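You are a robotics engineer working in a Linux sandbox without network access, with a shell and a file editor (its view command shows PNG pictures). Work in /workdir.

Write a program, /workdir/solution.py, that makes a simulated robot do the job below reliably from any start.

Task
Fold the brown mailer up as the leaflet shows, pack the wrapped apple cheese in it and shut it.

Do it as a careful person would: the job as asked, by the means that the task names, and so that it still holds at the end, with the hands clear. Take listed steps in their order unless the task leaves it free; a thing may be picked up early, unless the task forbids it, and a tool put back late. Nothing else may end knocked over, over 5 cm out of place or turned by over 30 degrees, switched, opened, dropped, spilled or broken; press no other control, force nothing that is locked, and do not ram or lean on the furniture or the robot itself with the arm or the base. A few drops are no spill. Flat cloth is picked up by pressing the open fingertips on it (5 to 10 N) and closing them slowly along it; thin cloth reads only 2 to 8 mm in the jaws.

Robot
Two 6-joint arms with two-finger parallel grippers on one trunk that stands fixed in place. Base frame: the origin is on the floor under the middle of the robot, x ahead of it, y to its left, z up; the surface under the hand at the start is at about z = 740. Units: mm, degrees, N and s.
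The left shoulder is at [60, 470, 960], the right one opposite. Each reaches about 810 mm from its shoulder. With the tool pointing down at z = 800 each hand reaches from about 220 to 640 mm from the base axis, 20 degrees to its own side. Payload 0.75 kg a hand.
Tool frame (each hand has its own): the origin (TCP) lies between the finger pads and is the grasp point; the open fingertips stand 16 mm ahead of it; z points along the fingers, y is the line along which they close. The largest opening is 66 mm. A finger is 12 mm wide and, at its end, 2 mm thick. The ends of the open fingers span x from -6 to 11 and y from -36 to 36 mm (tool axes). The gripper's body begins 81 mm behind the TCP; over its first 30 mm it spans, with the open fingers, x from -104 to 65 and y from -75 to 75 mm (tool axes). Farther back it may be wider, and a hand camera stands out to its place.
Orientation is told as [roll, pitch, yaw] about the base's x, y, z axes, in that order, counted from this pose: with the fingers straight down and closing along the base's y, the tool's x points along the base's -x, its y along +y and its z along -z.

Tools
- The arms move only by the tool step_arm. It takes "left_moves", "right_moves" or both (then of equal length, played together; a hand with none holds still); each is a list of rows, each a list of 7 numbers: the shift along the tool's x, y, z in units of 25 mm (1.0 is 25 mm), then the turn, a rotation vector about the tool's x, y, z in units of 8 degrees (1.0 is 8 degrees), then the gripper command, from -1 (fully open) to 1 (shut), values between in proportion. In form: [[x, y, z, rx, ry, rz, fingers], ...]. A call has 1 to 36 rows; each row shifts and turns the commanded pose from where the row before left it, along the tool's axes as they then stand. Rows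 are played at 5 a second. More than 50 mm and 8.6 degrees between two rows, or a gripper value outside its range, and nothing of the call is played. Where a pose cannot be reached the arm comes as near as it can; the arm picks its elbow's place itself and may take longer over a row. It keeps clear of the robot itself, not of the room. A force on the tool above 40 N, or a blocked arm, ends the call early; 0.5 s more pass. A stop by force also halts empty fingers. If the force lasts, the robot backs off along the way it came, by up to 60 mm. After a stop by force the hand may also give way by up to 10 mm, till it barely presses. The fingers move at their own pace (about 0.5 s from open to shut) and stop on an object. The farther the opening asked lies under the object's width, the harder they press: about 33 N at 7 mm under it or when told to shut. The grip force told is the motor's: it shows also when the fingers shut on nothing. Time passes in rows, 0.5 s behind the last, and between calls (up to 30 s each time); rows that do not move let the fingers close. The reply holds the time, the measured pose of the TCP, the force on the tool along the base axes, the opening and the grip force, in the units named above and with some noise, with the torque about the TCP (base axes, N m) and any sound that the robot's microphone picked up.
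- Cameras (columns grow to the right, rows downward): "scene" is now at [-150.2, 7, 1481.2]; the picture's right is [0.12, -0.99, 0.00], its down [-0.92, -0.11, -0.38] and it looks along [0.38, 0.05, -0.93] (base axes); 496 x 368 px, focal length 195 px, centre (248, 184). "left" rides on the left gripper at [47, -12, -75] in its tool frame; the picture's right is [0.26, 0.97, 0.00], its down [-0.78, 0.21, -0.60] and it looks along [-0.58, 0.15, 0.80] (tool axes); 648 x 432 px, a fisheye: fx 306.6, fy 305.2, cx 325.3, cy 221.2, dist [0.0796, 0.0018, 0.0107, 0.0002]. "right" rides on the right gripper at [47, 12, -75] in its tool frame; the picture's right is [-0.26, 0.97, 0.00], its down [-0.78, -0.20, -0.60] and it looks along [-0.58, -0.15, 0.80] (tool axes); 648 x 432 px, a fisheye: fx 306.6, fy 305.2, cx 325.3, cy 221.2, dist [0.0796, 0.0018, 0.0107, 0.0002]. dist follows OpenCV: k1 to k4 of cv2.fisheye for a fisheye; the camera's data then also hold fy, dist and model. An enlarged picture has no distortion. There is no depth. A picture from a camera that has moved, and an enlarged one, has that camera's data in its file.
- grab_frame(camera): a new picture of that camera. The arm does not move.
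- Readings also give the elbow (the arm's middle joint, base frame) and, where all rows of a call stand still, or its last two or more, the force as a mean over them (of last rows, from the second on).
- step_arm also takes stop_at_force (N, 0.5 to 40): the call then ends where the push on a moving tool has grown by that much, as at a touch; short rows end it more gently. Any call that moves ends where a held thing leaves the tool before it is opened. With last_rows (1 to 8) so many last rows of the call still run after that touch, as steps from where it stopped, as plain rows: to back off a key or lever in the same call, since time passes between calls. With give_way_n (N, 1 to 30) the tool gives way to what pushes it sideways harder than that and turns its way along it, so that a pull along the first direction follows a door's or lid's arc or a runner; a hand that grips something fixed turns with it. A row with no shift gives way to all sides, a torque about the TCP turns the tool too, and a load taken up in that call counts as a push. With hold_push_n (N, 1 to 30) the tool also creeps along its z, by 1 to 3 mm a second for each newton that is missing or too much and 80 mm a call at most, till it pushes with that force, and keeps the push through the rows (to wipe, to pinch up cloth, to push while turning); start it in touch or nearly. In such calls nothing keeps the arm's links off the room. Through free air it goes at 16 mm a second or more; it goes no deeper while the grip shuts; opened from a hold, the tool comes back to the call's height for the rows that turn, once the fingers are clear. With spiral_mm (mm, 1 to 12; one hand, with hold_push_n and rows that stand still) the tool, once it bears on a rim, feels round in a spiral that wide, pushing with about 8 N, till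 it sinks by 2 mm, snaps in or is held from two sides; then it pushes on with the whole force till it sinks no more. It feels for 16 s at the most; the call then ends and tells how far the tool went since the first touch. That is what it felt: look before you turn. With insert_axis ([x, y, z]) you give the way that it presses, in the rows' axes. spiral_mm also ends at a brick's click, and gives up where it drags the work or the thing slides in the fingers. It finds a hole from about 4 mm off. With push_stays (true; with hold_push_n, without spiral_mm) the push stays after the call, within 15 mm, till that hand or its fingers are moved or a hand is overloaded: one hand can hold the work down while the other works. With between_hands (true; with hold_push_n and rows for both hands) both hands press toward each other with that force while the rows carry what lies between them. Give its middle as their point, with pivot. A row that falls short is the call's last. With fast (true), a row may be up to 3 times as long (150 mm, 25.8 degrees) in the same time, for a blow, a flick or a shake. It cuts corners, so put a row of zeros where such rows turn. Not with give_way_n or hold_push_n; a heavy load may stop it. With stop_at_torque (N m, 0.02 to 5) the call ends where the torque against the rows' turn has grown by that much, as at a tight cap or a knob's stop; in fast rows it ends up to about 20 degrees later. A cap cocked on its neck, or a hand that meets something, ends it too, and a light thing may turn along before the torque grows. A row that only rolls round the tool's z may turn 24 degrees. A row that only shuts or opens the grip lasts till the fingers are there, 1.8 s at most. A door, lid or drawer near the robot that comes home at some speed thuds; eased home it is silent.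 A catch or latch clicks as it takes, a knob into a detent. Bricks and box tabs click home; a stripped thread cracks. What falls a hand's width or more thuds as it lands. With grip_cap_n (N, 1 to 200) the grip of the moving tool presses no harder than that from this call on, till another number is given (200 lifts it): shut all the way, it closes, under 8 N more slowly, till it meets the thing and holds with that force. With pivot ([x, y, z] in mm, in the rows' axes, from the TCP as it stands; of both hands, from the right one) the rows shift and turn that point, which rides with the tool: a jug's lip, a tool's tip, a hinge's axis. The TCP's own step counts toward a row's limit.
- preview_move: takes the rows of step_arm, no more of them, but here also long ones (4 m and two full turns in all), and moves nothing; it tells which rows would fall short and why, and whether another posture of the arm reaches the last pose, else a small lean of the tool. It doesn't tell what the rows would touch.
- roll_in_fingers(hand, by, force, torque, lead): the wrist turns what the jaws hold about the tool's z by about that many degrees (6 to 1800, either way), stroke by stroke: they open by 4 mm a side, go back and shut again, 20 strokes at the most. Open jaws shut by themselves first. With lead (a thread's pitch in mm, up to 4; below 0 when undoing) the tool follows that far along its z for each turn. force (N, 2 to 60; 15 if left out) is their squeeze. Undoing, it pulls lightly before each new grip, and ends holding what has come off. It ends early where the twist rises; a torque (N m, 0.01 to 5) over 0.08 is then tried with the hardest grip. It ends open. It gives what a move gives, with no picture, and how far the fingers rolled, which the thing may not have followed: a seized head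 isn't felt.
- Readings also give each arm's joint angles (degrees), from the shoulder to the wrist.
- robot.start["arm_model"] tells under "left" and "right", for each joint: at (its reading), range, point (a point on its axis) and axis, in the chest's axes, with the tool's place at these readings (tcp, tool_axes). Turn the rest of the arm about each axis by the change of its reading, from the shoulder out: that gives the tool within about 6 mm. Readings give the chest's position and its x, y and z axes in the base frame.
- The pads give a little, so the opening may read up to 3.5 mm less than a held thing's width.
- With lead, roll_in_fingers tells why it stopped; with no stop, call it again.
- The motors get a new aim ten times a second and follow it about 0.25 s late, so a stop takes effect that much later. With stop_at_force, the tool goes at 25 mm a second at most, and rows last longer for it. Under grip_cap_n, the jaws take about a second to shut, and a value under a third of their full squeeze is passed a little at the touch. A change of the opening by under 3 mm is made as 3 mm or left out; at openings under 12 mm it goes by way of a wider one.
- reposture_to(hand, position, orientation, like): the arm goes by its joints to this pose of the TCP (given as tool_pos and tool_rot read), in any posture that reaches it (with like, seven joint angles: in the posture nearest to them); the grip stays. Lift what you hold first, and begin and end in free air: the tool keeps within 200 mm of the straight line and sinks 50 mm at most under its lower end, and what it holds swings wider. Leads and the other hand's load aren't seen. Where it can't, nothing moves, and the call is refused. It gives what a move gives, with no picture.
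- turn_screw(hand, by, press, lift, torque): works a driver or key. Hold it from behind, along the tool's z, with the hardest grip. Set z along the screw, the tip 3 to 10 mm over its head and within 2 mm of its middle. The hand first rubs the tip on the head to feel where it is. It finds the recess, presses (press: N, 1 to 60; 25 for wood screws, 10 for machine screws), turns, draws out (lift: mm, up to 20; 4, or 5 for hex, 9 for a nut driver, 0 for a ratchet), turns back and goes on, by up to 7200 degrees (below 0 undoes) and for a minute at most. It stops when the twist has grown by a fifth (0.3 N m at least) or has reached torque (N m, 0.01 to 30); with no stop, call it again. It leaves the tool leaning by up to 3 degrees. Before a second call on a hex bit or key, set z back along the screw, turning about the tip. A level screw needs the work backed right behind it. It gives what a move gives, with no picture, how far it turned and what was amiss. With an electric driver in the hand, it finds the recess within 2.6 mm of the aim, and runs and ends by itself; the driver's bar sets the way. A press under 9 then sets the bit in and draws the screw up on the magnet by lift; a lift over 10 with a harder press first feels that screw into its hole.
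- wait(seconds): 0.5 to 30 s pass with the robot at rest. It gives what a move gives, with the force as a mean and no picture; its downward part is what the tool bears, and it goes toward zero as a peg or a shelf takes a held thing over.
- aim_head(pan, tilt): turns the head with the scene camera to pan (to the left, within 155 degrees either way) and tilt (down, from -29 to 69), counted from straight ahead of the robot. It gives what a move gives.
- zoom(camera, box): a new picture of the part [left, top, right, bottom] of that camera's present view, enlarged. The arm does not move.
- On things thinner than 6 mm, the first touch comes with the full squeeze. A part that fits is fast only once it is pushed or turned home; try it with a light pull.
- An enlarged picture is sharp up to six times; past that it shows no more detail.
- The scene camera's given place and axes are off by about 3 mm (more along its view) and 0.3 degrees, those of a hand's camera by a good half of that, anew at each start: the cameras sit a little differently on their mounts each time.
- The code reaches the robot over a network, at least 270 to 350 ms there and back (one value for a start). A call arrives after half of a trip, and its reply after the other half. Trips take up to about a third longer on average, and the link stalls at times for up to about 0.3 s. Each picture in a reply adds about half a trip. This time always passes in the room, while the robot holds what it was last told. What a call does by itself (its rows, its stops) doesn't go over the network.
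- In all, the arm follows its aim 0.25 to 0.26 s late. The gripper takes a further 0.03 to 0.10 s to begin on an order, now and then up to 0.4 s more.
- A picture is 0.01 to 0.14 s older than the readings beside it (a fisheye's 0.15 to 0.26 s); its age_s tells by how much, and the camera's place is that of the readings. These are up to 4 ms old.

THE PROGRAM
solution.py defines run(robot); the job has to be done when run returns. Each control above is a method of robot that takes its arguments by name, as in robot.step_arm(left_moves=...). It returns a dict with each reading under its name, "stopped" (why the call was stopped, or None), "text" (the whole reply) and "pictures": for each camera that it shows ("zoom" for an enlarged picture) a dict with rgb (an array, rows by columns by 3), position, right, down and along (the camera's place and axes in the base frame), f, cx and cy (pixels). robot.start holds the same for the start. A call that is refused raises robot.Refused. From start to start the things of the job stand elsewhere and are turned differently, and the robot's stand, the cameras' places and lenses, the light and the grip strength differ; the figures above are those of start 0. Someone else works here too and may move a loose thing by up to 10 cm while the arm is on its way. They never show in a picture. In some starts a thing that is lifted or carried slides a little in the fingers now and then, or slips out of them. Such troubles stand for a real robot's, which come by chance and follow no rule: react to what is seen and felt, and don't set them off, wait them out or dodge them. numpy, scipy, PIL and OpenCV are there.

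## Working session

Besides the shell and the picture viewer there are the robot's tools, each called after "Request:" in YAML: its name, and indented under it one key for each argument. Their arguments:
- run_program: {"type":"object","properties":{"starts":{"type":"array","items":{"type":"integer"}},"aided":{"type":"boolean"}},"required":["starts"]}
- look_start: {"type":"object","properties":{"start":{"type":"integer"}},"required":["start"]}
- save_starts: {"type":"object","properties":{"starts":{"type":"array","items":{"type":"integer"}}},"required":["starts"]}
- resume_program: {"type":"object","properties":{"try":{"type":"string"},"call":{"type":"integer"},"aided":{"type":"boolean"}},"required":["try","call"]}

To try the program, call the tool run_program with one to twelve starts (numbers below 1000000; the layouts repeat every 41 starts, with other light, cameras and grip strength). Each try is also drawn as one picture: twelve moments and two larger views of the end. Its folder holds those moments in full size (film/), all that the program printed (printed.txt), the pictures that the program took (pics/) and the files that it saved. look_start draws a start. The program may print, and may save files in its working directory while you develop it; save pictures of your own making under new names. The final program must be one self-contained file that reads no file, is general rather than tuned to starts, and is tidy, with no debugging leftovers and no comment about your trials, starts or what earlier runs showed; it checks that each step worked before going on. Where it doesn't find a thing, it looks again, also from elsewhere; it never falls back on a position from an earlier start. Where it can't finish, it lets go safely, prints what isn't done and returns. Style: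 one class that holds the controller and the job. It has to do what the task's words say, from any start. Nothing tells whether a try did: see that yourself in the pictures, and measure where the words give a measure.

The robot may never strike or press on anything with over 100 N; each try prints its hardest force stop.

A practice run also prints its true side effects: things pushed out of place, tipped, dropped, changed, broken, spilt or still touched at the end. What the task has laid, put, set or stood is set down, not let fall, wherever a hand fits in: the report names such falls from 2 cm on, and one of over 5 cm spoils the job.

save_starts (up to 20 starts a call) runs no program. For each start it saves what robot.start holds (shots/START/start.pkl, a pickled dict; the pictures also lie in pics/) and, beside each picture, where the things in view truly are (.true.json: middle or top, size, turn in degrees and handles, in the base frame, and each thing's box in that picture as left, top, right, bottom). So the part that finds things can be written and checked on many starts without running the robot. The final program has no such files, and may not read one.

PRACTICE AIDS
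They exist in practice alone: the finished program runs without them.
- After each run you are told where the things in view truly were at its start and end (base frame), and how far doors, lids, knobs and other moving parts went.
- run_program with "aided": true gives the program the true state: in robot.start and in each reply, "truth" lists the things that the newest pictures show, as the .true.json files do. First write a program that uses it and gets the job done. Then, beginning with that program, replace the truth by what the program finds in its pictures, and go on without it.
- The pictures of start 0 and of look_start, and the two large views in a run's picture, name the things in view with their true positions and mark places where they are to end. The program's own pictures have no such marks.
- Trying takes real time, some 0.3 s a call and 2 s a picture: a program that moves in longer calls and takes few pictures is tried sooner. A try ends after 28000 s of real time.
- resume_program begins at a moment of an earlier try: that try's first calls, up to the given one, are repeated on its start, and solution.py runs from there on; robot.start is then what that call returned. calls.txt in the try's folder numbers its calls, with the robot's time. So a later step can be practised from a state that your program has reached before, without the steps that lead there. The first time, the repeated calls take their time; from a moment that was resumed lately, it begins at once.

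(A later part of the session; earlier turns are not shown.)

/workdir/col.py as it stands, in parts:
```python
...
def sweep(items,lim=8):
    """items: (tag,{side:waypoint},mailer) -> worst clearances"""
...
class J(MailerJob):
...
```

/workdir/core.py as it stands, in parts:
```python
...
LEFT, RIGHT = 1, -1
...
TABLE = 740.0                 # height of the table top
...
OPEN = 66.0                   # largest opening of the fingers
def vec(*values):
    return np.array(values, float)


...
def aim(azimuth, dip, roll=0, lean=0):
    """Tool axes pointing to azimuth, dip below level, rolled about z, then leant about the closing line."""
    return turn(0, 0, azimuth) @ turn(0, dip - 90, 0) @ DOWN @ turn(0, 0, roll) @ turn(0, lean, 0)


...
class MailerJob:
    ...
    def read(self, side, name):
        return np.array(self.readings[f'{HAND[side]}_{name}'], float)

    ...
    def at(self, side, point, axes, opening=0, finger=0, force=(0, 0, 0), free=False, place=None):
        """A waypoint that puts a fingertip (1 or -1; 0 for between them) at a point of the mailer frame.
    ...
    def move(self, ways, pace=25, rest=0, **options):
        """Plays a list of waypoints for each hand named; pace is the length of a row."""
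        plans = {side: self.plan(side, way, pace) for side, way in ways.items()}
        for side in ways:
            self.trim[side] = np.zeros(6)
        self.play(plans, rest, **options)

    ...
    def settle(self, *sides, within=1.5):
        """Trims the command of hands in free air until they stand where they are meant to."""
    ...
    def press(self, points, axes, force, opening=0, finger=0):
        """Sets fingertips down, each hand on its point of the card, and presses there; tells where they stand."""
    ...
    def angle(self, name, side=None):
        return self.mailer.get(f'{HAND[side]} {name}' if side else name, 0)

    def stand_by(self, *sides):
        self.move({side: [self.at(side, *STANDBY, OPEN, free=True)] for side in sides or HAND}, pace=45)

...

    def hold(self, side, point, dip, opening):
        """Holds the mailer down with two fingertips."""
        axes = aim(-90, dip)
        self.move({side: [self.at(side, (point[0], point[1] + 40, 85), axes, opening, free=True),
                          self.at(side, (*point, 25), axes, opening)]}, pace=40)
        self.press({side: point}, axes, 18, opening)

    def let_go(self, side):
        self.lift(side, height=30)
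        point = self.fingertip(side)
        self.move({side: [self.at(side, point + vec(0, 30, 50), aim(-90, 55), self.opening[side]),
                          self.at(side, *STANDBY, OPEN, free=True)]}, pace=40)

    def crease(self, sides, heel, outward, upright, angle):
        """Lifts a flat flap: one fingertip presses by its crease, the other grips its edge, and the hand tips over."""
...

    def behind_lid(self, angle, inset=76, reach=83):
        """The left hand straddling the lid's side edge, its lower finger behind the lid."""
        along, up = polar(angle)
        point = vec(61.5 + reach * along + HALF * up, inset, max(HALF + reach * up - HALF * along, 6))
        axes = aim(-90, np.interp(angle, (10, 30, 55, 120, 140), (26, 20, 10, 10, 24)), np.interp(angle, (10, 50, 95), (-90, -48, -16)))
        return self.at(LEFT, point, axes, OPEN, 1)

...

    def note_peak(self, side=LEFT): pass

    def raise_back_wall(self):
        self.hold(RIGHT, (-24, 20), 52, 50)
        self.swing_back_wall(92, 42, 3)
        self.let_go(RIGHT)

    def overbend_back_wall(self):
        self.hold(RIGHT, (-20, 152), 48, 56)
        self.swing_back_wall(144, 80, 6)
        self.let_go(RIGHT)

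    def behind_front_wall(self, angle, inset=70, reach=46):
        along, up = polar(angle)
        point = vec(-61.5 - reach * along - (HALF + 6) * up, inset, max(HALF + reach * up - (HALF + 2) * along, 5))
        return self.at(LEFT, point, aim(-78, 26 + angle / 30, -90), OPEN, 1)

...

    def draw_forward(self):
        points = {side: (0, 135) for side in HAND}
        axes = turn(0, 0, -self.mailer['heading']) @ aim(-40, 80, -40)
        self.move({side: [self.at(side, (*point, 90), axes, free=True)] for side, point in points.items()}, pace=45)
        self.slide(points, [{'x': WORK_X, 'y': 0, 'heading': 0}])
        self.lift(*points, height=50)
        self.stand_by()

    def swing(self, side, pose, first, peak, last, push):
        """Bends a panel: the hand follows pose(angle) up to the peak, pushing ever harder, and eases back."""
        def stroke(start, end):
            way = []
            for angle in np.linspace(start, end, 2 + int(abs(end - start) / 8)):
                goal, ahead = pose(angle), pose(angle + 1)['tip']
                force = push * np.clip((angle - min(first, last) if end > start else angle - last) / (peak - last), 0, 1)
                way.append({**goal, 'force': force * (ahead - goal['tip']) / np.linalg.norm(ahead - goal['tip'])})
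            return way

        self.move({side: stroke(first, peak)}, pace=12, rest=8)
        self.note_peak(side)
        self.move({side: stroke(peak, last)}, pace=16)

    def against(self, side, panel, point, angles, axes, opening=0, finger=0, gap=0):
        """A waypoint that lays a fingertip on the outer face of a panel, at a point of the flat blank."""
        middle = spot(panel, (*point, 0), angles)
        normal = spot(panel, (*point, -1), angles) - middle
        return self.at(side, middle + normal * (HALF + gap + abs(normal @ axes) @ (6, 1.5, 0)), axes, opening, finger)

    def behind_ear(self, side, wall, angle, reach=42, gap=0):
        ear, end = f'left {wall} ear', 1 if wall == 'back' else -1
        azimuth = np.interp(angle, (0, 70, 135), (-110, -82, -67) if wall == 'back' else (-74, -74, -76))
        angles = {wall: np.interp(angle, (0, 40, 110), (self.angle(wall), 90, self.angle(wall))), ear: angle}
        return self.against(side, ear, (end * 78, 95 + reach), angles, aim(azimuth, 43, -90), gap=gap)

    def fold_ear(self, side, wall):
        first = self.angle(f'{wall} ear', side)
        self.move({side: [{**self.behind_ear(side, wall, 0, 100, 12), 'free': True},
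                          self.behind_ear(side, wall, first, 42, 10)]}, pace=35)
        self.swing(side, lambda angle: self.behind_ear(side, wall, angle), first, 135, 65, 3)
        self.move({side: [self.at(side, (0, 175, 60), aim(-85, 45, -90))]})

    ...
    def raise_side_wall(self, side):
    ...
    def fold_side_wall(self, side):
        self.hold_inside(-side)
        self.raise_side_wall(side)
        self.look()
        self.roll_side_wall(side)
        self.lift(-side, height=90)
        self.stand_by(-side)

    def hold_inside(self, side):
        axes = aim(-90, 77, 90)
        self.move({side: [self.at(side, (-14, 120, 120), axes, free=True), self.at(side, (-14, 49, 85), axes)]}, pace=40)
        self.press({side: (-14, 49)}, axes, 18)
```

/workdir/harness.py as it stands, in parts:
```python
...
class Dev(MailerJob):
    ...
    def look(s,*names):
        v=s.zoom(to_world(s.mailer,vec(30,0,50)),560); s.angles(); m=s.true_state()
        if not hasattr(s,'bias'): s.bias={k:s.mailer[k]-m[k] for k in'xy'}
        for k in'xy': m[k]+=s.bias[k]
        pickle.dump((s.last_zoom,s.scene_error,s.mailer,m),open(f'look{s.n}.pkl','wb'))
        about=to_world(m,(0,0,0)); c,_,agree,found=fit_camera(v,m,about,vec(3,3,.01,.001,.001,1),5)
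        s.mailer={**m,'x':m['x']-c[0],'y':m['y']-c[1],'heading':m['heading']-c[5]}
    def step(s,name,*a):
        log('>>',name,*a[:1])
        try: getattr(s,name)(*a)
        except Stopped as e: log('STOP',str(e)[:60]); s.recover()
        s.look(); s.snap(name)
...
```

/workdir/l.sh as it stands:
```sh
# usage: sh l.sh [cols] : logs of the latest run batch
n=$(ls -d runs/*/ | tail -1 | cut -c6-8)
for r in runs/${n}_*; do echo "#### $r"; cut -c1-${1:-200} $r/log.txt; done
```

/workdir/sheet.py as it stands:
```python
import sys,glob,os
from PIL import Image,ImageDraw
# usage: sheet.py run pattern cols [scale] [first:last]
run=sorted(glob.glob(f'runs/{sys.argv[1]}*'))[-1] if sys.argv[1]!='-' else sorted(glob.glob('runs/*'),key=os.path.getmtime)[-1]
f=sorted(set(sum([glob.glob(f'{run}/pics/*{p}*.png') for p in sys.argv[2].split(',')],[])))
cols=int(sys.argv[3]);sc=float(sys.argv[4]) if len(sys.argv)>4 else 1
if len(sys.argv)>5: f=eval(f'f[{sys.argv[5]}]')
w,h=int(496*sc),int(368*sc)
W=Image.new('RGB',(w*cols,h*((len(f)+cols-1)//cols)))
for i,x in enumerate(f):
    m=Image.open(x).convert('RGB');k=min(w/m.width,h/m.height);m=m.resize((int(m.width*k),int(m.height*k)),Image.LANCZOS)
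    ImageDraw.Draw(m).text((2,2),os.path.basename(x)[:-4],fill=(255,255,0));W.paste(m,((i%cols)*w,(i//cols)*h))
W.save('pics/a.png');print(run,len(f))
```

```bash
cd /workdir && sh l.sh 200 | tail -26; python3 sheet.py 032 zoom 4 0.8
```

```text
resumed at call 277 492.8 492.8
>> fold_side_wall -1
284 r tip [-11.1  71.1 109.8] err [-0.9  3.1  0.1] F [-5.1 -6.5  3.2] w 65.7
284 l tip [-11.   47.1   2.6] err [-0.3  0.2 -1.2] F [-4.8  5.7 25.3] w 0.0
   ang 285 {Rinner: 35, back: 66, Rtop: 8, front: 52, Rfront ear: 88, Router: 86, Lback ear: 75, Lfront ear: 84, Linner: 18, Rback ear: 88} [407.0, 18.0, 741.0] -6.0 0
   ang 288 {Rinner: 22, back: 66, front: 52, Rfront ear: 83, Router: 45, Lback ear: 75, Lfront ear: 84, Linner: 18, Rback ear: 73} [407.0, 18.0, 741.0] -6.0 0
290 r tip [-12.9  82.5 114.5] err [ 1.2 -0.6 -0.7] F [-5.9 -8.1  0.6] w 65.7
290 l tip [-10.8  46.9   3.1] err [ 0.1 -0.3 -0.7] F [-2.6  1.9 23.9] w 0.0
   ang 291 {Rinner: 28, back: 66, Rtop: 4, front: 52, Rfront ear: 87, Router: 86, Lback ear: 75, Lfront ear: 84, Linner: 18, Rback ear: 88} [407.0, 18.0, 741.0] -6.0 0
292 r tip [-12.   39.6  80.6] err [2.6 6.5 8.5] F [-5.1 -4.9  7.4] w 56.4
292 l tip [-11.   47.1   2.7] err [-0.1 -0.  -1.2] F [-2.  2. 24.] w 0.0
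   ang 293 {Rinner: 56, back: 65, Rtop: 13, front: 55, Rfront ear: 109, Router: 100, Lback ear: 75, Lfront ear: 84, Linner: 18, Rback ear: 115} [407.0, 18.0, 741.0] -6.0 0
294 r tip [-11.   35.5  71.1] err [ 4.8 18.1 33.1] F [-7.5 -8.6 24.5] w 48.8
294 l tip [-10.5  47.2   2.6] err [ 0.4 -0.  -1.2] F [-2.5  3.4 22.4] w 0.0
   ang 295 {Rinner: 66, back: 61, Rtop: 9, front: 57, Rfront ear: 114, Router: 104, Lback ear: 75, Lfront ear: 84, Linner: 18, Rback ear: 127} [407.0, 18.0, 741.0] -6.0 0
296 r tip [-10.8  42.6  67.3] err [ 5.4 24.  44.1] F [-10.1  -9.9  30.7] w 40.6
296 l tip [-10.5  47.2   2.6] err [ 0.4 -0.  -1.2] F [-2.7  3.4 22.8] w 0.0
   ang 297 {Rinner: 74, back: 59, Rtop: 6, front: 58, Rfront ear: 117, Router: 104, Lback ear: 75, Lfront ear: 84, Linner: 18, Rback ear: 125} [407.0, 18.0, 741.0] -6.0 0
298 r tip [-11.3  47.4  66.1] err [ 5.3 27.3 46.5] F [-7.4 -5.8 32.5] w 36.0
298 l tip [-10.5  47.2   2.6] err [ 0.4 -0.  -1.2] F [-3.2  3.5 23.6] w 0.0
   ang 299 {Rinner: 77, back: 58, Rtop: 6, front: 59, Rfront ear: 118, Router: 104, Lback ear: 75, Lfront ear: 84, Linner: 18, Rback ear: 122} [407.0, 18.0, 741.0] -6.0 0
300 r tip [-10.7  51.7  65.1] err [ 5.6 25.2 45.9] F [-7.8 -6.4 33.1] w 31.7
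300 l tip [-10.5  47.2   2.6] err [ 0.4 -0.  -1.2] F [-2.4  2.7 23.4] w 0.0
   ang 301 {Rinner: 80, back: 59, Rtop: 5, front: 60, Rfront ear: 120, Router: 104, Lback ear: 75, Lfront ear: 84, Linner: 18, Rback ear: 124} [407.0, 18.0, 741.0] -6.0 0
   ang 307 {Rinner: 46, back: 60, front: 60, Rfront ear: 83, Router: 60, Lback ear: 75, Lfront ear: 84, Linner: 18, Rback ear: 74} [407.0, 18.0, 741.0] -6.0 0
== fold_side_wall: call 308 t 569.9 402.8 14.6 -6.5
runs/032_start39 9
```

View /workdir/pics/a.png

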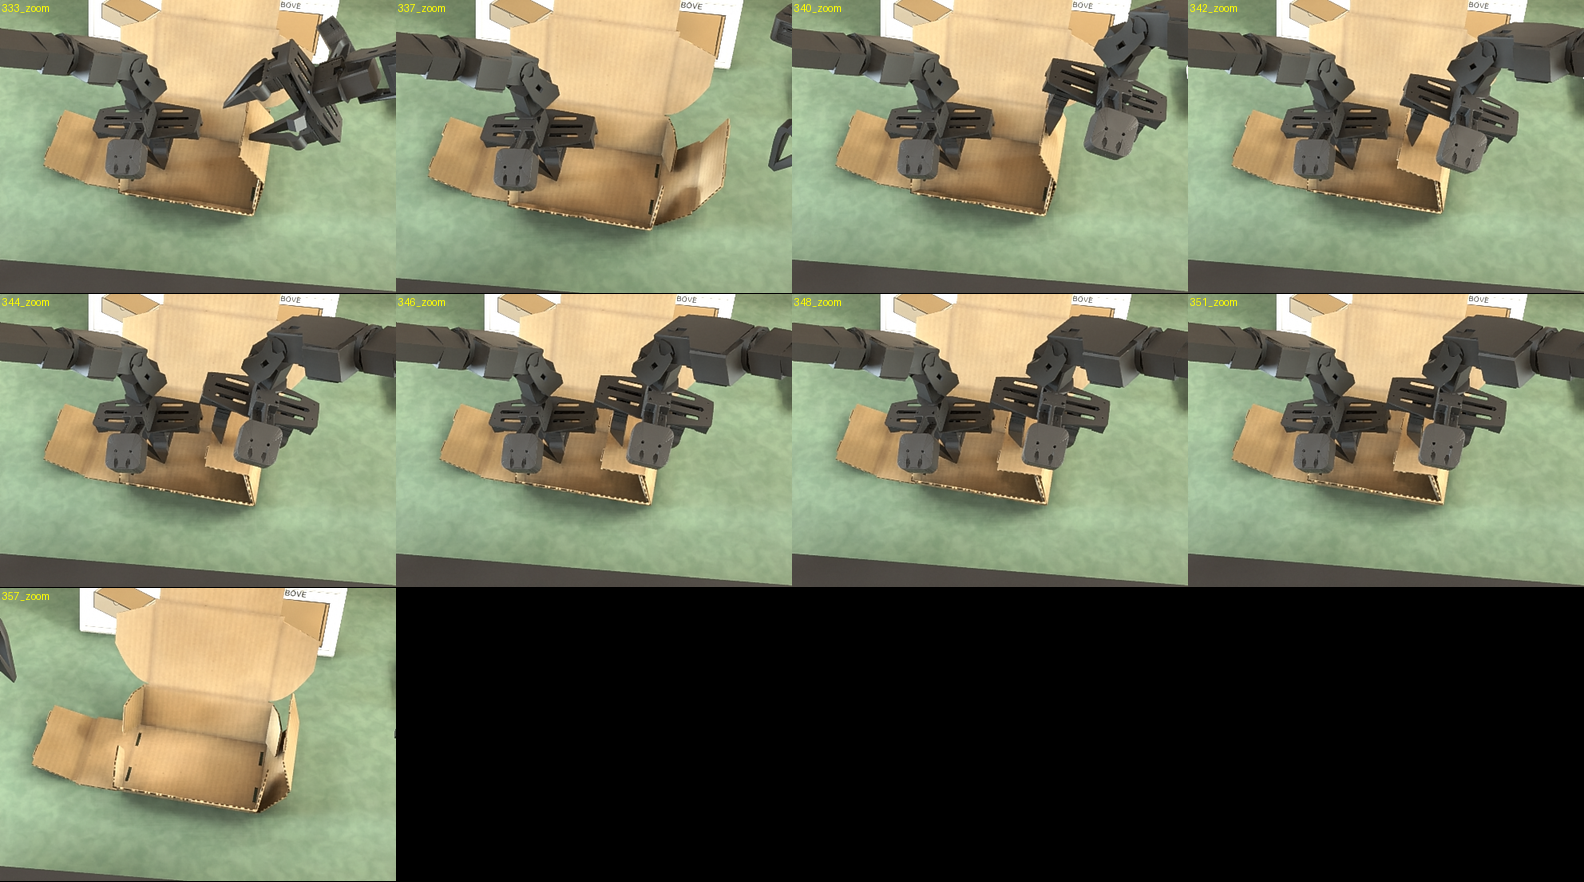

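```bash
cd /workdir
python3 - <<'E'
s=open('core.py').read()
a=s.index("    def behind_front_wall("); b=s.index("    def draw_forward(")
s=s[:a]+'''    def behind_front_wall(self, angle, reach=50):
        axes = aim(np.interp(angle, (110, 160), (-58, -76)), np.interp(angle, (110, 160), (26, 36)), -90)
        goal = self.against(LEFT, 'front', (-61.5 - reach, 50), {'front': angle}, axes, OPEN, 1)
        return {**goal, 'point': goal['point'] + vec(0, 0, max(TABLE + 6 - goal['tip'][2], 0))}

    def overbend_front_wall(self):
        self.hold(RIGHT, (37, -5), 50, 22)
        first = self.angle('front') - 10
        self.move({LEFT: [{**self.behind_front_wall(first + 25, 90), 'free': True}, self.behind_front_wall(first - 2, 80)]}, pace=40)
        self.settle(LEFT)
        self.move({LEFT: [self.behind_front_wall(first)]}, pace=12)
        self.swing(LEFT, self.behind_front_wall, first, 160, 80, 6, 22)
        self.move({LEFT: [self.behind_front_wall(75, 100)]})
        self.stand_by(LEFT)
        self.let_go(RIGHT)

'''+s[b:]
s=s.replace("def swing(self, side, pose, first, peak, last, push):","def swing(self, side, pose, first, peak, last, push, rest=8):").replace("pace=12, rest=8)","pace=12, rest=rest)")
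a=s.index("    def behind_lid("); b=s.index("    def note_peak(")
s=s[:a]+'''    def behind_lid(self, angle, inset=70, reach=78):
        """The left hand's lower finger behind the lid."""
        axes = aim(np.interp(angle, (40, 90, 150), (-96, -104, -96)), np.interp(angle, (30, 55, 100, 150), (20, 12, 12, 32)),
                   np.interp(angle, (30, 60, 120), (-80, -75, -70)))
        return self.against(LEFT, 'lid', (61.5 + reach, inset), {'back': angle}, axes, 44, 1)

    def swing_back_wall(self, peak, last, push):
        first = max(self.angle('back') - 14, 2)
        self.move({LEFT: [{**self.behind_lid(first + 14, 200), 'free': True}, self.behind_lid(first, 165)]}, pace=40)
        self.settle(LEFT)
        self.move({LEFT: [self.behind_lid(first, 112), self.behind_lid(first + 10)]}, pace=12)
        self.swing(LEFT, self.behind_lid, first + 10, peak, last, push, 22)
        self.move({LEFT: [self.behind_lid(last - 8, 180)]})
        self.stand_by(LEFT)

'''+s[b:]
s=s.replace("self.swing_back_wall(144, 80, 6)","self.swing_back_wall(154, 82, 5)")
open('core.py','w').write(s)
E
cat > solution.py <<'E'
import sys; sys.path.insert(0,'/workdir')
from harness import *
@guard
def run(robot):
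    d=Dev(robot,'029_start39')
    d.step('overbend_front_wall'); d.step('overbend_back_wall')
E
cat > t8.py <<'E'
from col import *
j=J(383); j.mailer.update({'back':41,'left inner':18,'right inner':18})
h=j.at(RIGHT,(37,-5,8),aim(-90,50),22)
sweep([(a,{LEFT:j.behind_front_wall(a),RIGHT:h},{**j.mailer,'front':max(a,18)}) for a in range(10,161,10)]+[(r,{LEFT:j.behind_front_wall(6,r),RIGHT:h},{**j.mailer,'front':18}) for r in(70,80)]+[(-1,{LEFT:j.behind_front_wall(33,90),RIGHT:h},{**j.mailer,'front':18})],12)
h=j.at(RIGHT,(-20,152,8),aim(-90,48),56); j.mailer.update({'front':86,'left wing':18})
sweep([(a,{LEFT:j.behind_lid(a),RIGHT:h},{**j.mailer,'back':a}) for a in range(40,156,10)],12)
E
python3 t8.py
```

```text
UNREACHABLE 10 left
UNREACHABLE 20 left
UNREACHABLE 30 left
UNREACHABLE 40 left
UNREACHABLE 50 left
UNREACHABLE 60 left
UNREACHABLE 70 left
UNREACHABLE 80 left
UNREACHABLE 90 left
UNREACHABLE 100 left
UNREACHABLE 110 left
   {'r': 'q5 33..33 q4 58..58 q6 -93..-93', 'l': 'q5 30..54 q4 -166..168 q6 -95..-57'}
   l.fin+1/table 6@10-80; l.fin+1/front -1@10-70; l.fin+1/left front ear -1@10-160; l.rail/table 9@10-80; l.rail/plate 0@10--1; l.eye/plate 0@10-80; l.body/plate 0@10--1; r.fin-1/base 12@10--1; r.fin+1/base 12@10--1; r.fin+1/back 11@10--1; r.rail/front 6@100-120; r.fin-1/front 8@140-160; l.fin+1/plate 0@70--1
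   {'l': 'q5 48..74 q4 89..92 q6 -69..-51', 'r': 'q5 36..36 q4 87..87 q6 -138..-138'}
   l.fin+1/back 6@40-120; l.fin+1/lid -0@40-150; l.fin+1/left back ear 3@40-120; l.fin+1/left wing -1@40-150; l.rail/left wing 5@40-80; l.d405/left wing 11@40; r.fin-1/right front ear 6@40-150; r.fin-1/right top 12@40-150; r.fin-1/right inner 9@40-150; r.fin+1/right top 12@40-150; r.fin+1/right inner 9@40-150; l.fin-1/left wing -1@50-120; l.fin-1/lid -1@70-120; r.d405/right wing 4@110-120; r.fin+1/right back ear 6@140-150
```

```bash
cd /workdir && python3 - <<'E'
s=open('core.py').read()
a=s.index("    def behind_front_wall("); b=s.index("    def draw_forward(")
s=s[:a]+'''    def behind_front_wall(self, angle, inset=66):
        axes = aim(np.interp(angle, (30, 80), (-78, -84)), np.interp(angle, (30, 85), (26, 47)), -90)
        goal = self.against(LEFT, 'front', (-112, inset), {'front': angle}, axes, np.interp(angle, (40, 90), (OPEN, 20)), 1)
        return {**goal, 'point': goal['point'] + vec(0, 0, max(TABLE + 6 - goal['tip'][2], 0))}

    def overbend_front_wall(self):
        self.hold(RIGHT, (37, -5), 50, 22)
        first = self.angle('front') - 12
        self.move({LEFT: [{**self.behind_front_wall(first + 25, 200), 'free': True}, self.behind_front_wall(first, 165)]}, pace=40)
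        self.settle(LEFT)
        self.move({LEFT: [self.behind_front_wall(first, 115), self.behind_front_wall(first + 18)]}, pace=12)
        self.swing(LEFT, self.behind_front_wall, first + 18, 160, 80, 6, 22)
        self.move({LEFT: [self.behind_front_wall(64), self.behind_front_wall(60, 180)]})
        self.stand_by(LEFT)
        self.let_go(RIGHT)

'''+s[b:]
a=s.index("    def behind_lid("); b=s.index("    def note_peak(")
s=s[:a]+'''    def behind_lid(self, angle, inset=58):
        axes = aim(np.interp(angle, (110, 155), (-120, -100)), np.interp(angle, (70, 150), (22, 42)), -90)
        return self.against(LEFT, 'lid', (138, inset), {'back': angle}, axes)

    def swing_back_wall(self, peak, last, push):
        first = self.angle('back') - 4
        self.move({LEFT: [{**self.behind_lid(first + 5, 190), 'free': True}, self.behind_lid(first, 160)]}, pace=40)
        self.move({LEFT: [self.behind_lid(first, 112), self.behind_lid(first + 10)]}, pace=12)
        self.swing(LEFT, self.behind_lid, first + 10, peak, last, push, 22)
        self.move({LEFT: [self.behind_lid(last - 16), self.behind_lid(last - 16, 180)]})
        self.stand_by(LEFT)

'''+s[b:]
open('core.py','w').write(s)
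E
cat > t8.py <<'E'
from col import *
j=J(383); j.mailer.update({'back':41,'left inner':18,'right inner':18})
h=j.at(RIGHT,(37,-5,8),aim(-90,50),22)
sweep([(a,{LEFT:j.behind_front_wall(a),RIGHT:h},{**j.mailer,'front':max(a,18)}) for a in range(30,161,10)],9)
h=j.at(RIGHT,(-20,152,8),aim(-90,48),56); j.mailer.update({'front':86,'left wing':0})
sweep([(a,{LEFT:j.behind_lid(a),RIGHT:h},{**j.mailer,'back':a}) for a in range(40,156,10)],9)
E
python3 t8.py;python3 dr.py 383 "{'front':18,'back':41,'left inner':18,'right inner':18}" | cut -c1-500
```

```text
   {'l': 'q5 24..51 q4 87..150 q6 -82..-29', 'r': 'q5 33..33 q4 58..58 q6 -93..-93'}
   l.fin+1/front -1@30-160; l.fin+1/left front ear -1@30-150; r.rail/front 6@110; r.fin-1/front 8@140-150
UNREACHABLE 40 left
UNREACHABLE 50 left
UNREACHABLE 60 left
   {'r': 'q5 36..36 q4 87..87 q6 -138..-138', 'l': 'q5 46..85 q4 62..72 q6 -32..-26'}
   l.fin+1/lid -1@40-150; l.fin+1/left wing -1@40-150; l.fin-1/lid -1@40-140; l.fin-1/left wing -1@40-100; l.rail/left wing -1@40-80; r.fin-1/right front ear 6@40-150; r.fin-1/right inner 9@40-150; r.fin+1/right inner 9@40-150; l.eye/left wing -1@60-120; r.d405/right wing 4@110-120; r.fin+1/right back ear 6@140-150
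overbend_front_wall () 111 rows q5min [24. 33.] |q4,q6|max [151.  93.] l.fin+1/left front ear -1@36-44; l.fin+1/front -1@40-44
  ~~~~~~~~~~~~~~~^^^^
  File "/workdir/core.py", line 887, in overbend_back_wall
    self.swing_back_wall(154, 82, 5)
    ~~~~~~~~~~~~~~~~~~~~^^^^^^^^^^^^
  File "/workdir/core.py", line 872, in swing_back_wall
    self.move({LEFT: [{**self.behind_lid(first + 5, 190), 'free': True}, self.behind_lid(first, 160)]}, pace=40)
    ~~~~~~~~~^^^^^^^^^^^^^^^^^^^^^^^^^^^^^^^^^^^^^^^^^^^^^^^^^^^^^^^^^^^^^^^^^^^^^^^^^^^^^^^^^^^^^^^^^^^^^^^^^^^
  File "/workdir/core.py", line 496, in move
    plans = {side: self.plan(side, way, pace) for side, way in ways.items()}
                   ~~~~~~~~~^^^^^^^^^^^^^^^^^
  File "/workdir/core.py", line 468, in plan
    end = self.joints_for(side, goal['point'], goal['axes'])
  File "/workdir/core.py", line 440, in joints_for
    raise RuntimeError(f'the {HAND[side]} hand cannot reach {np.round(point)}')
RuntimeError: the left hand cannot reach [517. 173. 789.]
```

```bash
cd /workdir && sed -i 's/aim(np.interp(angle, (110, 155), (-120, -100)), np.interp(angle, (70, 150), (22, 42)), -90)/aim(np.interp(angle, (45, 90, 155), (-100, -112, -100)), np.interp(angle, (80, 150), (22, 42)), -90)/; s/def behind_lid(self, angle, inset=58)/def behind_lid(self, angle, inset=70)/' core.py && python3 t8.py | tail -2;python3 dr.py 383 "{'front':18,'back':41,'left inner':18,'right inner':18}" | cut -c1-500
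```

```text
   {'l': 'q5 45..73 q4 72..80 q6 -35..-34', 'r': 'q5 36..36 q4 87..87 q6 -138..-138'}
   l.fin+1/back 5@40-60; l.fin+1/lid -1@40-150; l.fin+1/left back ear 7@40-50; l.fin+1/left wing -1@40-150; l.fin-1/lid -1@40-140; l.fin-1/left wing -1@40-140; l.rail/left wing -1@40-90; r.fin-1/right front ear 6@40-150; r.fin-1/right inner 9@40-150; r.fin+1/right inner 9@40-150; l.eye/left wing 2@90-130; r.d405/right wing 4@110-120; r.fin+1/right back ear 6@140-150
overbend_front_wall () 111 rows q5min [24. 33.] |q4,q6|max [151.  93.] l.fin+1/left front ear -1@36-44; l.fin+1/front -1@40-44
overbend_back_wall () 100 rows q5min [44. 36.] |q4,q6|max [ 87. 139.] l.fin-1/left wing -1@34-40; l.fin+1/left wing -1@36-42; l.fin+1/lid -1@38-40; l.fin-1/lid -1@38-38; l.d405/left wing -1@42-64
```

Request:
resume_program:
  try: "029_start39"
  call: 198
  aided: true

```text
start 39: the program ran to its end; ended at 413 s after 39 calls; force stops 0; side effects: none; picture: runs/033_start39/film.png
truly, at the start (base frame, mm): brown mailer middle [320.0, 117.0, 741.0], turned -89.0 degrees; wrapped apple cheese middle [266.0, -230.0, 756.0], turned -92.0 degrees; brown mailer inside top [324.0, 117.0, 743.0], turned -89.0 degrees; brown mailer left outer wall middle [316.0, 247.0, 741.0], turned to 0.0 degrees (shut 90.0, open 0.0); brown mailer right inner wall middle [325.0, -82.0, 741.0], turned to 0.0 degrees (shut 90.0, open 0.0); brown mailer back wall middle [413.0, 120.0, 741.0], turned to -0.0 degrees (shut 90.0, open 0.0); brown mailer right wall top middle [324.0, -47.0, 741.0], turned to 0.0 degrees (shut 90.0, open 0.0); brown mailer front wall middle [227.0, 115.0, 741.0], turned to 0.0 degrees (shut 90.0, open 0.0); brown mailer right front ear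 middle [231.0, -7.0, 741.0], turned to -0.0 degrees (shut 90.0, open 0.0); brown mailer right outer wall middle [323.0, -13.0, 741.0], turned to 0.0 degrees (shut 90.0, open 0.0); brown mailer left back ear middle [408.0, 242.0, 741.0], turned to 0.0 degrees (shut 90.0, open 0.0); brown mailer left wall top middle [315.0, 282.0, 741.0], turned to 0.0 degrees (shut 90.0, open 0.0); brown mailer left front ear middle [225.0, 237.0, 741.0], turned to -0.0 degrees (shut 90.0, open 0.0); brown mailer left inner wall middle [314.0, 316.0, 741.0], turned to 0.0 degrees (shut 90.0, open 0.0); brown mailer right back ear middle [414.0, -3.0, 741.0], turned to 0.0 degrees (shut 90.0, open 0.0); brown mailer lid middle [504.0, 122.0, 741.0], turned to 0.0 degrees (shut 90.0, open 0.0)
truly, at the end (base frame, mm): brown mailer middle [369.0, 10.0, 741.0], turned -82.0 degrees; wrapped apple cheese middle [590.0, -333.0, 756.0], turned -90.0 degrees; brown mailer inside top [373.0, 11.0, 743.0], turned -82.0 degrees; brown mailer left inner wall middle [342.0, 206.0, 752.0], turned to 18.3 degrees (shut 90.0, open 0.0); brown mailer right inner wall middle [396.0, -186.0, 750.0], turned to 15.7 degrees (shut 90.0, open 0.0); brown mailer left lid wing middle [455.0, 130.0, 860.0], turned to -33.6 degrees (shut 90.0, open 0.0); brown mailer left back ear middle [420.0, 141.0, 771.0], turned to 0.7 degrees (shut 90.0, open 0.0); brown mailer left wall top middle [347.0, 174.0, 742.0], turned to 0.9 degrees (shut 90.0, open 0.0); brown mailer right wall top middle [391.0, -153.0, 742.0], turned to -0.1 degrees (shut 90.0, open 0.0); brown mailer left outer wall middle [351.0, 139.0, 742.0], turned to 0.0 degrees (shut 90.0, open 0.0); brown mailer right front ear middle [315.0,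 -119.0, 771.0], turned to -16.3 degrees (shut 90.0, open 0.0); brown mailer right outer wall middle [387.0, -118.0, 742.0], turned to 0.0 degrees (shut 90.0, open 0.0); brown mailer right lid wing middle [472.0, -87.0, 862.0], turned to 0.0 degrees (shut 90.0, open 0.0); brown mailer right back ear middle [454.0, -102.0, 771.0], turned to -1.0 degrees (shut 90.0, open 0.0); brown mailer left front ear middle [285.0, 122.0, 771.0], turned to -9.6 degrees (shut 90.0, open 0.0); brown mailer lid middle [457.0, 22.0, 861.0], turned to 1.2 degrees (shut 90.0, open 0.0)
truly, parts that move: brown mailer left outer wall turns from 90 (shut) to 0 (open) degrees: 0 at the start, -0.4 to 0.3 on the way, 0 at the end; brown mailer right inner wall turns from 90 (shut) to 0 (open) degrees: 0 at the start, 0 to 17.8 on the way, 15.7 at the end; brown mailer back wall turns from 90 (shut) to 0 (open) degrees: -0 at the start, -0 to 137.4 on the way, 76.6 at the end; brown mailer right wall top turns from 90 (shut) to 0 (open) degrees: 0 at the start, -0.4 to 4.4 on the way, -0.1 at the end; brown mailer front wall turns from 90 (shut) to 0 (open) degrees: 0 at the start, 0 to 148.5 on the way, 86.5 at the end; brown mailer right front ear turns from 90 (shut) to 0 (open) degrees: -0 at the start, -34.2 to -0 on the way, -16.3 at the end; brown mailer right outer wall turns from 90 (shut) to 0 (open) degrees: 0 at the start, 0 to 2.6 on the way, 0 at the end; brown mailer left back ear turns from 90 (shut) to 0 (open) degrees: 0 at the start, -3.7 to 2.1 on the way, 0.7 at the end
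```

```bash
cd /workdir && sh l.sh 200 | tail -26; python3 sheet.py 033 zoom 4 0.8
```

```text
#### runs/033_start39
resumed at call 198 328.9 328.9
>> overbend_front_wall
210 l tip [-15.5  64.1  27.1] err [-0.1 -1.3  4. ] F [-12.   11.4  18.9] w 19.1
210 r tip [43.1  1.   8.8] err [ 5.3 -5.   0.5] F [ 0.4 -0.6 16.9] w 22.1
   ang 211 {Rinner: 18, back: 40, front: 148, Rfront ear: -34, Lback ear: 2, Lfront ear: -29, Linner: 18} [395.0, 2.0, 741.0] -1.0 0
   ang 217 {Rinner: 18, back: 40, front: 86, Rfront ear: -16, Lback ear: 2, Lfront ear: -10, Linner: 18} [394.0, 1.0, 741.0] -1.0 0
== overbend_front_wall: call 218 t 372.5 390.4 -2.0 -1.3
>> overbend_back_wall
229 l tip [-3.6 72.7 38.4] err [ 1.4  2.6 -0.9] F [ 7.8 -1.   1.2] w 0.0
229 r tip [-20.  151.1   8.4] err [-0.7  1.3 -0. ] F [-3.  -3.  20.5] w 57.1
   ang 230 {Rinner: 15, back: 137, front: 86, Rfront ear: -16, Lback ear: -4, Lfront ear: -10, Linner: 18, Rback ear: -4, lid: 2, Llid wing: -38} [367.0, 10.0, 742.0] 8.0 0
   ang 236 {Rinner: 16, back: 77, front: 86, Rfront ear: -16, Lfront ear: -10, Linner: 18, Llid wing: -34} [369.0, 10.0, 741.0] 8.0 0
== overbend_back_wall: call 237 t 413.0 364.9 6.9 7.7
runs/033_start39 4
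```

View /workdir/pics/a.png

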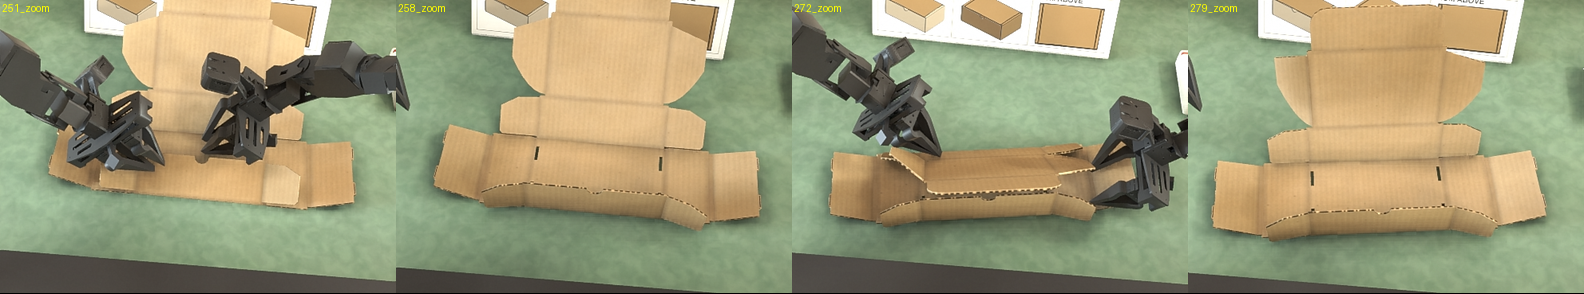

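```bash
cd /workdir && python3 - <<'E'
s=open('core.py').read()
a=s.index("    def behind_lid("); b=s.index("    def swing_back_wall(")
s=s[:a]+'''    def behind_lid(self, angle, inset=72):
        axes = aim(np.interp(angle, (45, 90, 150), (-102, -110, -100)), np.interp(angle, (45, 100, 150), (16, 16, 36)),
                   np.interp(angle, (45, 100), (-35, 0)))
        return self.against(LEFT, 'lid', (np.interp(angle, (70, 130), (150, 138)), inset), {'back': angle}, axes)

'''+s[b:]
s=s.replace("first = self.angle('back') - 4\n","first = self.angle('back') - 12\n")
s=s.replace("self.hold(RIGHT, (-20, 152), 48, 56)\n        self.swing_back_wall(154, 82, 5)","self.hold(RIGHT, (-12, 152), 46, 62, 24)\n        self.swing_back_wall(152, 84, 5)")
s=s.replace("def hold(self, side, point, dip, opening):","def hold(self, side, point, dip, opening, force=18):").replace("self.press({side: point}, axes, 18, opening)","self.press({side: point}, axes, force, opening)")
s=s.replace("angles = {wall: np.interp(angle, (0, 40, 110), (self.angle(wall), 90, self.angle(wall))), ear: angle}","angles = {wall: np.interp(angle, (0, 40, 135), (self.angle(wall), 90, 98)), ear: angle}")
s=s.replace("self.behind_ear(side, wall, 0, 100, 12)","self.behind_ear(side, wall, first, 100, 12)").replace("first, 135, 65, 3)","first, 132, 65, 3)")
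open('core.py','w').write(s)
E
cat > t8.py <<'E'
from col import *
j=J(390); j.mailer.update({'back':41,'left inner':18,'right inner':18,'right front ear':-16,'left front ear':-10})
h=j.at(RIGHT,(-12,152,8),aim(-90,46),62); j.mailer.update({'front':86,'left wing':20})
sweep([(a,{LEFT:j.behind_lid(a),RIGHT:h},{**j.mailer,'back':max(a,41)}) for a in range(30,156,10)],9)
E
python3 t8.py
cat > solution.py <<'E'
import sys; sys.path.insert(0,'/workdir')
from harness import *
@guard
def run(robot):
    d=Dev(robot,'033_start39')
    d.step('overbend_back_wall'); d.step('fold_ears',LEFT); d.step('fold_ears',RIGHT)
    if d.angle('front')>78 and d.angle('back')>72: d.step('fold_side_wall',RIGHT)
E
python3 dr.py 390 "{'front':86,'back':41,'left inner':18,'right inner':18}" | cut -c1-400
```

```text
UNREACHABLE 30 left
   {'r': 'q5 38..38 q4 86..86 q6 -139..-139', 'l': 'q5 49..77 q4 80..82 q6 -134..-88'}
   l.fin-1/lid -1@30-150; l.fin-1/left wing -1@30-150; l.d405/left wing 8@30; r.fin-1/right inner 8@30-150; r.fin+1/right inner 8@30-150; l.fin+1/lid -0@40-130; l.fin+1/left wing -0@40-140; r.d405/right wing 3@110; r.fin+1/right back ear 3@130-150
overbend_back_wall () 116 rows q5min [48. 37.] |q4,q6|max [ 86. 139.] l.fin-1/left wing -1@40-46; l.fin+1/left wing -1@42-48; l.fin+1/lid -1@44-46; l.fin-1/lid -1@44-46; l.rail/left wing -1@48-72
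fold_ears (1,) 128 rows q5min [23. 31.] |q4,q6|max [137. 115.] l.fin-1/left back ear -1@28-32; l.fin+1/left back ear -1@30-32; l.rail/left inner 2@40-94; l.fin-1/left front ear -1@68-88; l.fin+1/left front ear -1@70-92
fold_ears (-1,) 128 rows q5min [31. 23.] |q4,q6|max [137. 115.] l.fin+1/left back ear 3@16-110; r.fin-1/right back ear -1@28-32; r.fin+1/right back ear -1@30-32; r.rail/right inner 2@40-94; r.fin-1/right front ear -1@68-88; r.fin+1/right front ear -1@70-92
fold_side_wall (-1,) 226 rows q5min [43. 40.] |q4,q6|max [ 93. 164.] r.fin+1/right inner 1@48-116; r.fin-1/right front ear -1@140-156
```

```bash
cd /workdir && sed -i 's/(-102, -110, -100)/(-96, -110, -100)/; s/aim(azimuth, 43, -90)/aim(azimuth, 45, -90)/' core.py
```

```text
(no output)
```

Request:
resume_program:
  try: "033_start39"
  call: 218
  aided: true

```text
start 39: the program ran to its end; ended at 509 s after 61 calls; force stops 0; side effects: none; picture: runs/034_start39/film.png
truly, at the start (base frame, mm): brown mailer middle [320.0, 117.0, 741.0], turned -89.0 degrees; wrapped apple cheese middle [266.0, -230.0, 756.0], turned -92.0 degrees; brown mailer inside top [324.0, 117.0, 743.0], turned -89.0 degrees; brown mailer left outer wall middle [316.0, 247.0, 741.0], turned to 0.0 degrees (shut 90.0, open 0.0); brown mailer right inner wall middle [325.0, -82.0, 741.0], turned to 0.0 degrees (shut 90.0, open 0.0); brown mailer back wall middle [413.0, 120.0, 741.0], turned to -0.0 degrees (shut 90.0, open 0.0); brown mailer right wall top middle [324.0, -47.0, 741.0], turned to 0.0 degrees (shut 90.0, open 0.0); brown mailer front wall middle [227.0, 115.0, 741.0], turned to 0.0 degrees (shut 90.0, open 0.0); brown mailer right front ear middle [231.0, -7.0, 741.0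], turned to -0.0 degrees (shut 90.0, open 0.0); brown mailer right outer wall middle [323.0, -13.0, 741.0], turned to 0.0 degrees (shut 90.0, open 0.0); brown mailer left back ear middle [408.0, 242.0, 741.0], turned to 0.0 degrees (shut 90.0, open 0.0); brown mailer left wall top middle [315.0, 282.0, 741.0], turned to 0.0 degrees (shut 90.0, open 0.0); brown mailer left front ear middle [225.0, 237.0, 741.0], turned to -0.0 degrees (shut 90.0, open 0.0); brown mailer left inner wall middle [314.0, 316.0, 741.0], turned to 0.0 degrees (shut 90.0, open 0.0); brown mailer right back ear middle [414.0, -3.0, 741.0], turned to 0.0 degrees (shut 90.0, open 0.0); brown mailer lid middle [504.0, 122.0, 741.0], turned to 0.0 degrees (shut 90.0, open 0.0)
truly, at the end (base frame, mm): brown mailer middle [397.0, -1.0, 741.0], turned -90.0 degrees; wrapped apple cheese middle [592.0, -325.0, 756.0], turned -97.0 degrees; brown mailer inside top [401.0, -1.0, 743.0], turned -90.0 degrees; brown mailer right inner wall middle [396.0, -199.0, 752.0], turned to 17.8 degrees (shut 90.0, open 0.0); brown mailer left inner wall middle [398.0, 196.0, 752.0], turned to 18.1 degrees (shut 90.0, open 0.0); brown mailer right wall top middle [396.0, -166.0, 742.0], turned to 1.2 degrees (shut 90.0, open 0.0); brown mailer left wall top middle [398.0, 164.0, 742.0], turned to 0.6 degrees (shut 90.0, open 0.0); brown mailer right lid wing middle [502.0, -112.0, 857.0], turned to 0.1 degrees (shut 90.0, open 0.0); brown mailer right outer wall middle [396.0, -131.0, 742.0], turned to 0.2 degrees (shut 90.0, open 0.0); brown mailer right back ear middle [444.0, -106.0, 779.0], turned to 70.5 degrees (shut 90.0, open 0.0); brown mailer left outer wall middle [397.0, 129.0, 742.0], turned to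 0.0 degrees (shut 90.0, open 0.0); brown mailer left lid wing middle [503.0, 109.0, 857.0], turned to 1.3 degrees (shut 90.0, open 0.0); brown mailer right front ear middle [358.0, -99.0, 775.0], turned to 82.8 degrees (shut 90.0, open 0.0); brown mailer left back ear middle [446.0, 103.0, 779.0], turned to 69.8 degrees (shut 90.0, open 0.0); brown mailer left front ear middle [359.0, 98.0, 775.0], turned to 82.0 degrees (shut 90.0, open 0.0); brown mailer lid middle [502.0, -2.0, 856.0], turned to 0.7 degrees (shut 90.0, open 0.0)
truly, parts that move: brown mailer left outer wall turns from 90 (shut) to 0 (open) degrees: 0 at the start, -0.3 to 0.3 on the way, 0 at the end; brown mailer right inner wall turns from 90 (shut) to 0 (open) degrees: 0 at the start, 0 to 17.8 on the way, 17.8 at the end; brown mailer back wall turns from 90 (shut) to 0 (open) degrees: -0 at the start, -0 to 145.3 on the way, 68.7 at the end; brown mailer right wall top turns from 90 (shut) to 0 (open) degrees: 0 at the start, 0 to 4.5 on the way, 1.2 at the end; brown mailer front wall turns from 90 (shut) to 0 (open) degrees: 0 at the start, 0 to 148.5 on the way, 82.9 at the end; brown mailer right front ear turns from 90 (shut) to 0 (open) degrees: -0 at the start, -34.2 to 148.5 on the way, 82.8 at the end; brown mailer right outer wall turns from 90 (shut) to 0 (open) degrees: 0 at the start, -0.1 to 2.5 on the way, 0.2 at the end; brown mailer left back ear turns from 90 (shut) to 0 (open) degrees: 0 at the start, -20.6 to 126.3 on the way, 69.8 at the end
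```

```bash
cd /workdir && sh l.sh 200 | grep -v ' [lr] tip .*w \(0.0\|49.[0-9]\)$' ; python3 sheet.py - zoom 5 0.64
```

```text
#### runs/034_start39
resumed at call 218 372.5 372.5
>> overbend_back_wall
229 r tip [-11.2 150.5   8.3] err [-0.3  0.3 -0.7] F [-4.7 -5.6 27.1] w 62.7
   ang 230 {Rinner: 18, back: 145, Rtop: 2, front: 86, Rfront ear: -16, Lback ear: -21, Lfront ear: -10, Linner: 18, Rback ear: -21, lid: 7} [394.0, 3.0, 742.0] -1.0 0
   ang 236 {Rinner: 18, back: 83, front: 86, Rfront ear: -16, Lback ear: -8, Lfront ear: -10, Linner: 18, Rback ear: -8} [394.0, 3.0, 742.0] -1.0 0
== overbend_back_wall: call 237 t 415.9 390.1 -0.2 -0.8
>> fold_ears 1
246 r tip [ -7.7 111.8   7.5] err [ 0.4 -0.5 -0.2] F [-3.4 -5.4 20.6] w 50.5
   ang 247 {Rinner: 18, back: 71, front: 86, Rfront ear: -16, Lback ear: 126, Lfront ear: -10, Linner: 18, Rback ear: -8} [395.0, 4.0, 742.0] -1.0 0
251 r tip [ -7.8 110.8   8. ] err [0.4 0.5 0.2] F [-1.6 -3.8 21. ] w 50.5
   ang 252 {Rinner: 18, back: 70, front: 83, Rfront ear: -16, Lback ear: 70, Lfront ear: 147, Linner: 18, Rback ear: -8} [395.0, 4.0, 742.0] -1.0 0
   ang 258 {Rinner: 18, back: 70, front: 83, Rfront ear: -16, Lback ear: 70, Lfront ear: 82, Linner: 18, Rback ear: -8} [395.0, 5.0, 742.0] -1.0 0
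== fold_ears: call 259 t 463.6 391.2 1.2 -0.8
>> fold_ears -1
266 l tip [ -5.6 110.    8.1] err [ 0.7 -0.3 -0.4] F [-5.9  6.9 26. ] w 51.5
   ang 267 {Rinner: 18, back: 69, front: 83, Rfront ear: -16, Lback ear: 70, Lfront ear: 82, Linner: 18, Rback ear: 128} [397.0, 3.0, 742.0] 0.0 0
271 l tip [ -4.9 109.4   8.6] err [ 1.4 -0.9  0.1] F [-5.1  5.7 25.5] w 51.2
   ang 272 {Rinner: 18, back: 69, front: 83, Rfront ear: 148, Lback ear: 70, Lfront ear: 82, Linner: 18, Rback ear: 70} [397.0, 2.0, 742.0] 0.0 0
   ang 278 {Rinner: 18, back: 69, front: 83, Rfront ear: 83, Lback ear: 70, Lfront ear: 82, Linner: 18, Rback ear: 70} [397.0, -1.0, 741.0] 0.0 0
== fold_ears: call 279 t 509.3 392.7 -4.4 -0.5
runs/034_start39 8
```

View /workdir/pics/a.png

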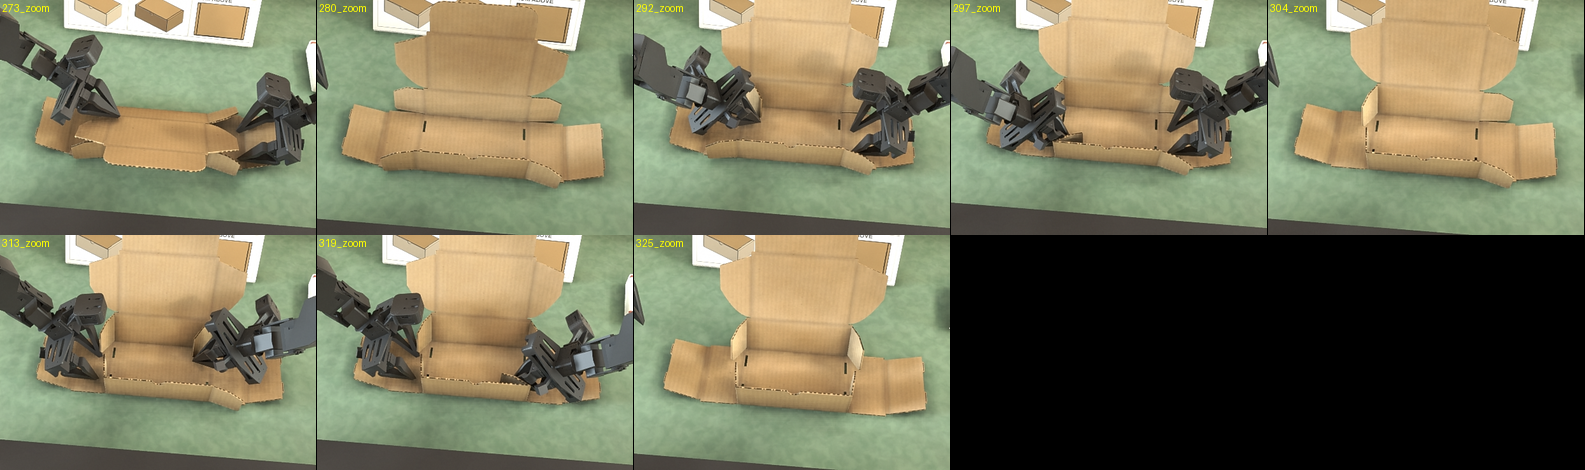

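```bash
cd /workdir && python3 - <<'E'
s=open('core.py').read()
s=s.replace("def behind_lid(self, angle, inset=72):","def behind_lid(self, side, angle, inset=72):").replace("return self.against(LEFT, 'lid', (np.interp","return self.against(side, 'lid', (np.interp")
a=s.index("    def swing_back_wall("); b=s.index("    def note_peak(")
s=s[:a]+'''    def swing_back_wall(self, side, peak, last, push):
        first = self.angle('back') - 12
        self.move({side: [{**self.behind_lid(side, first + 5, 190), 'free': True}, self.behind_lid(side, first, 160)]}, pace=40)
        self.move({side: [self.behind_lid(side, first, 112), self.behind_lid(side, first + 10)]}, pace=12)
        self.swing(side, lambda angle: self.behind_lid(side, angle), first + 10, peak, last, push, 22)
        self.move({side: [self.behind_lid(side, last - 16), self.behind_lid(side, last - 16, 180)]})
        self.stand_by(side)

'''+s[b:]
s=s.replace("self.swing_back_wall(152,","self.swing_back_wall(LEFT, 152,").replace("self.swing_back_wall(92,","self.swing_back_wall(LEFT, 92,")
s=s.replace("""        self.hold_inside(-side)
        self.raise_side_wall(side)""","""        self.hold_inside(-side)
        if self.angle('back') < 80:
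            self.swing_back_wall(side, 95, 80, 2)
            self.look()
        self.raise_side_wall(side)""")
s=s.replace("(-14, 49","(-17, 49")
open('core.py','w').write(s)
E
cat > solution.py <<'E'
import sys; sys.path.insert(0,'/workdir')
from harness import *
@guard
def run(robot):
    d=Dev(robot,'034_start39')
    d.step('fold_side_wall',RIGHT)
E
python3 dr.py 392 "{'front':83,'back':69,'left inner':18,'right inner':18}" | cut -c1-400
```

```text
fold_side_wall (-1,) 265 rows q5min [43. 40.] |q4,q6|max [ 87. 164.] r.fin-1/right wing -1@58-72; r.fin-1/lid -1@62-70; r.fin+1/lid -1@64-70; r.fin+1/right wing -1@64-70; r.rail/right wing -1@64-68; r.fin+1/right inner -1@98-154
```

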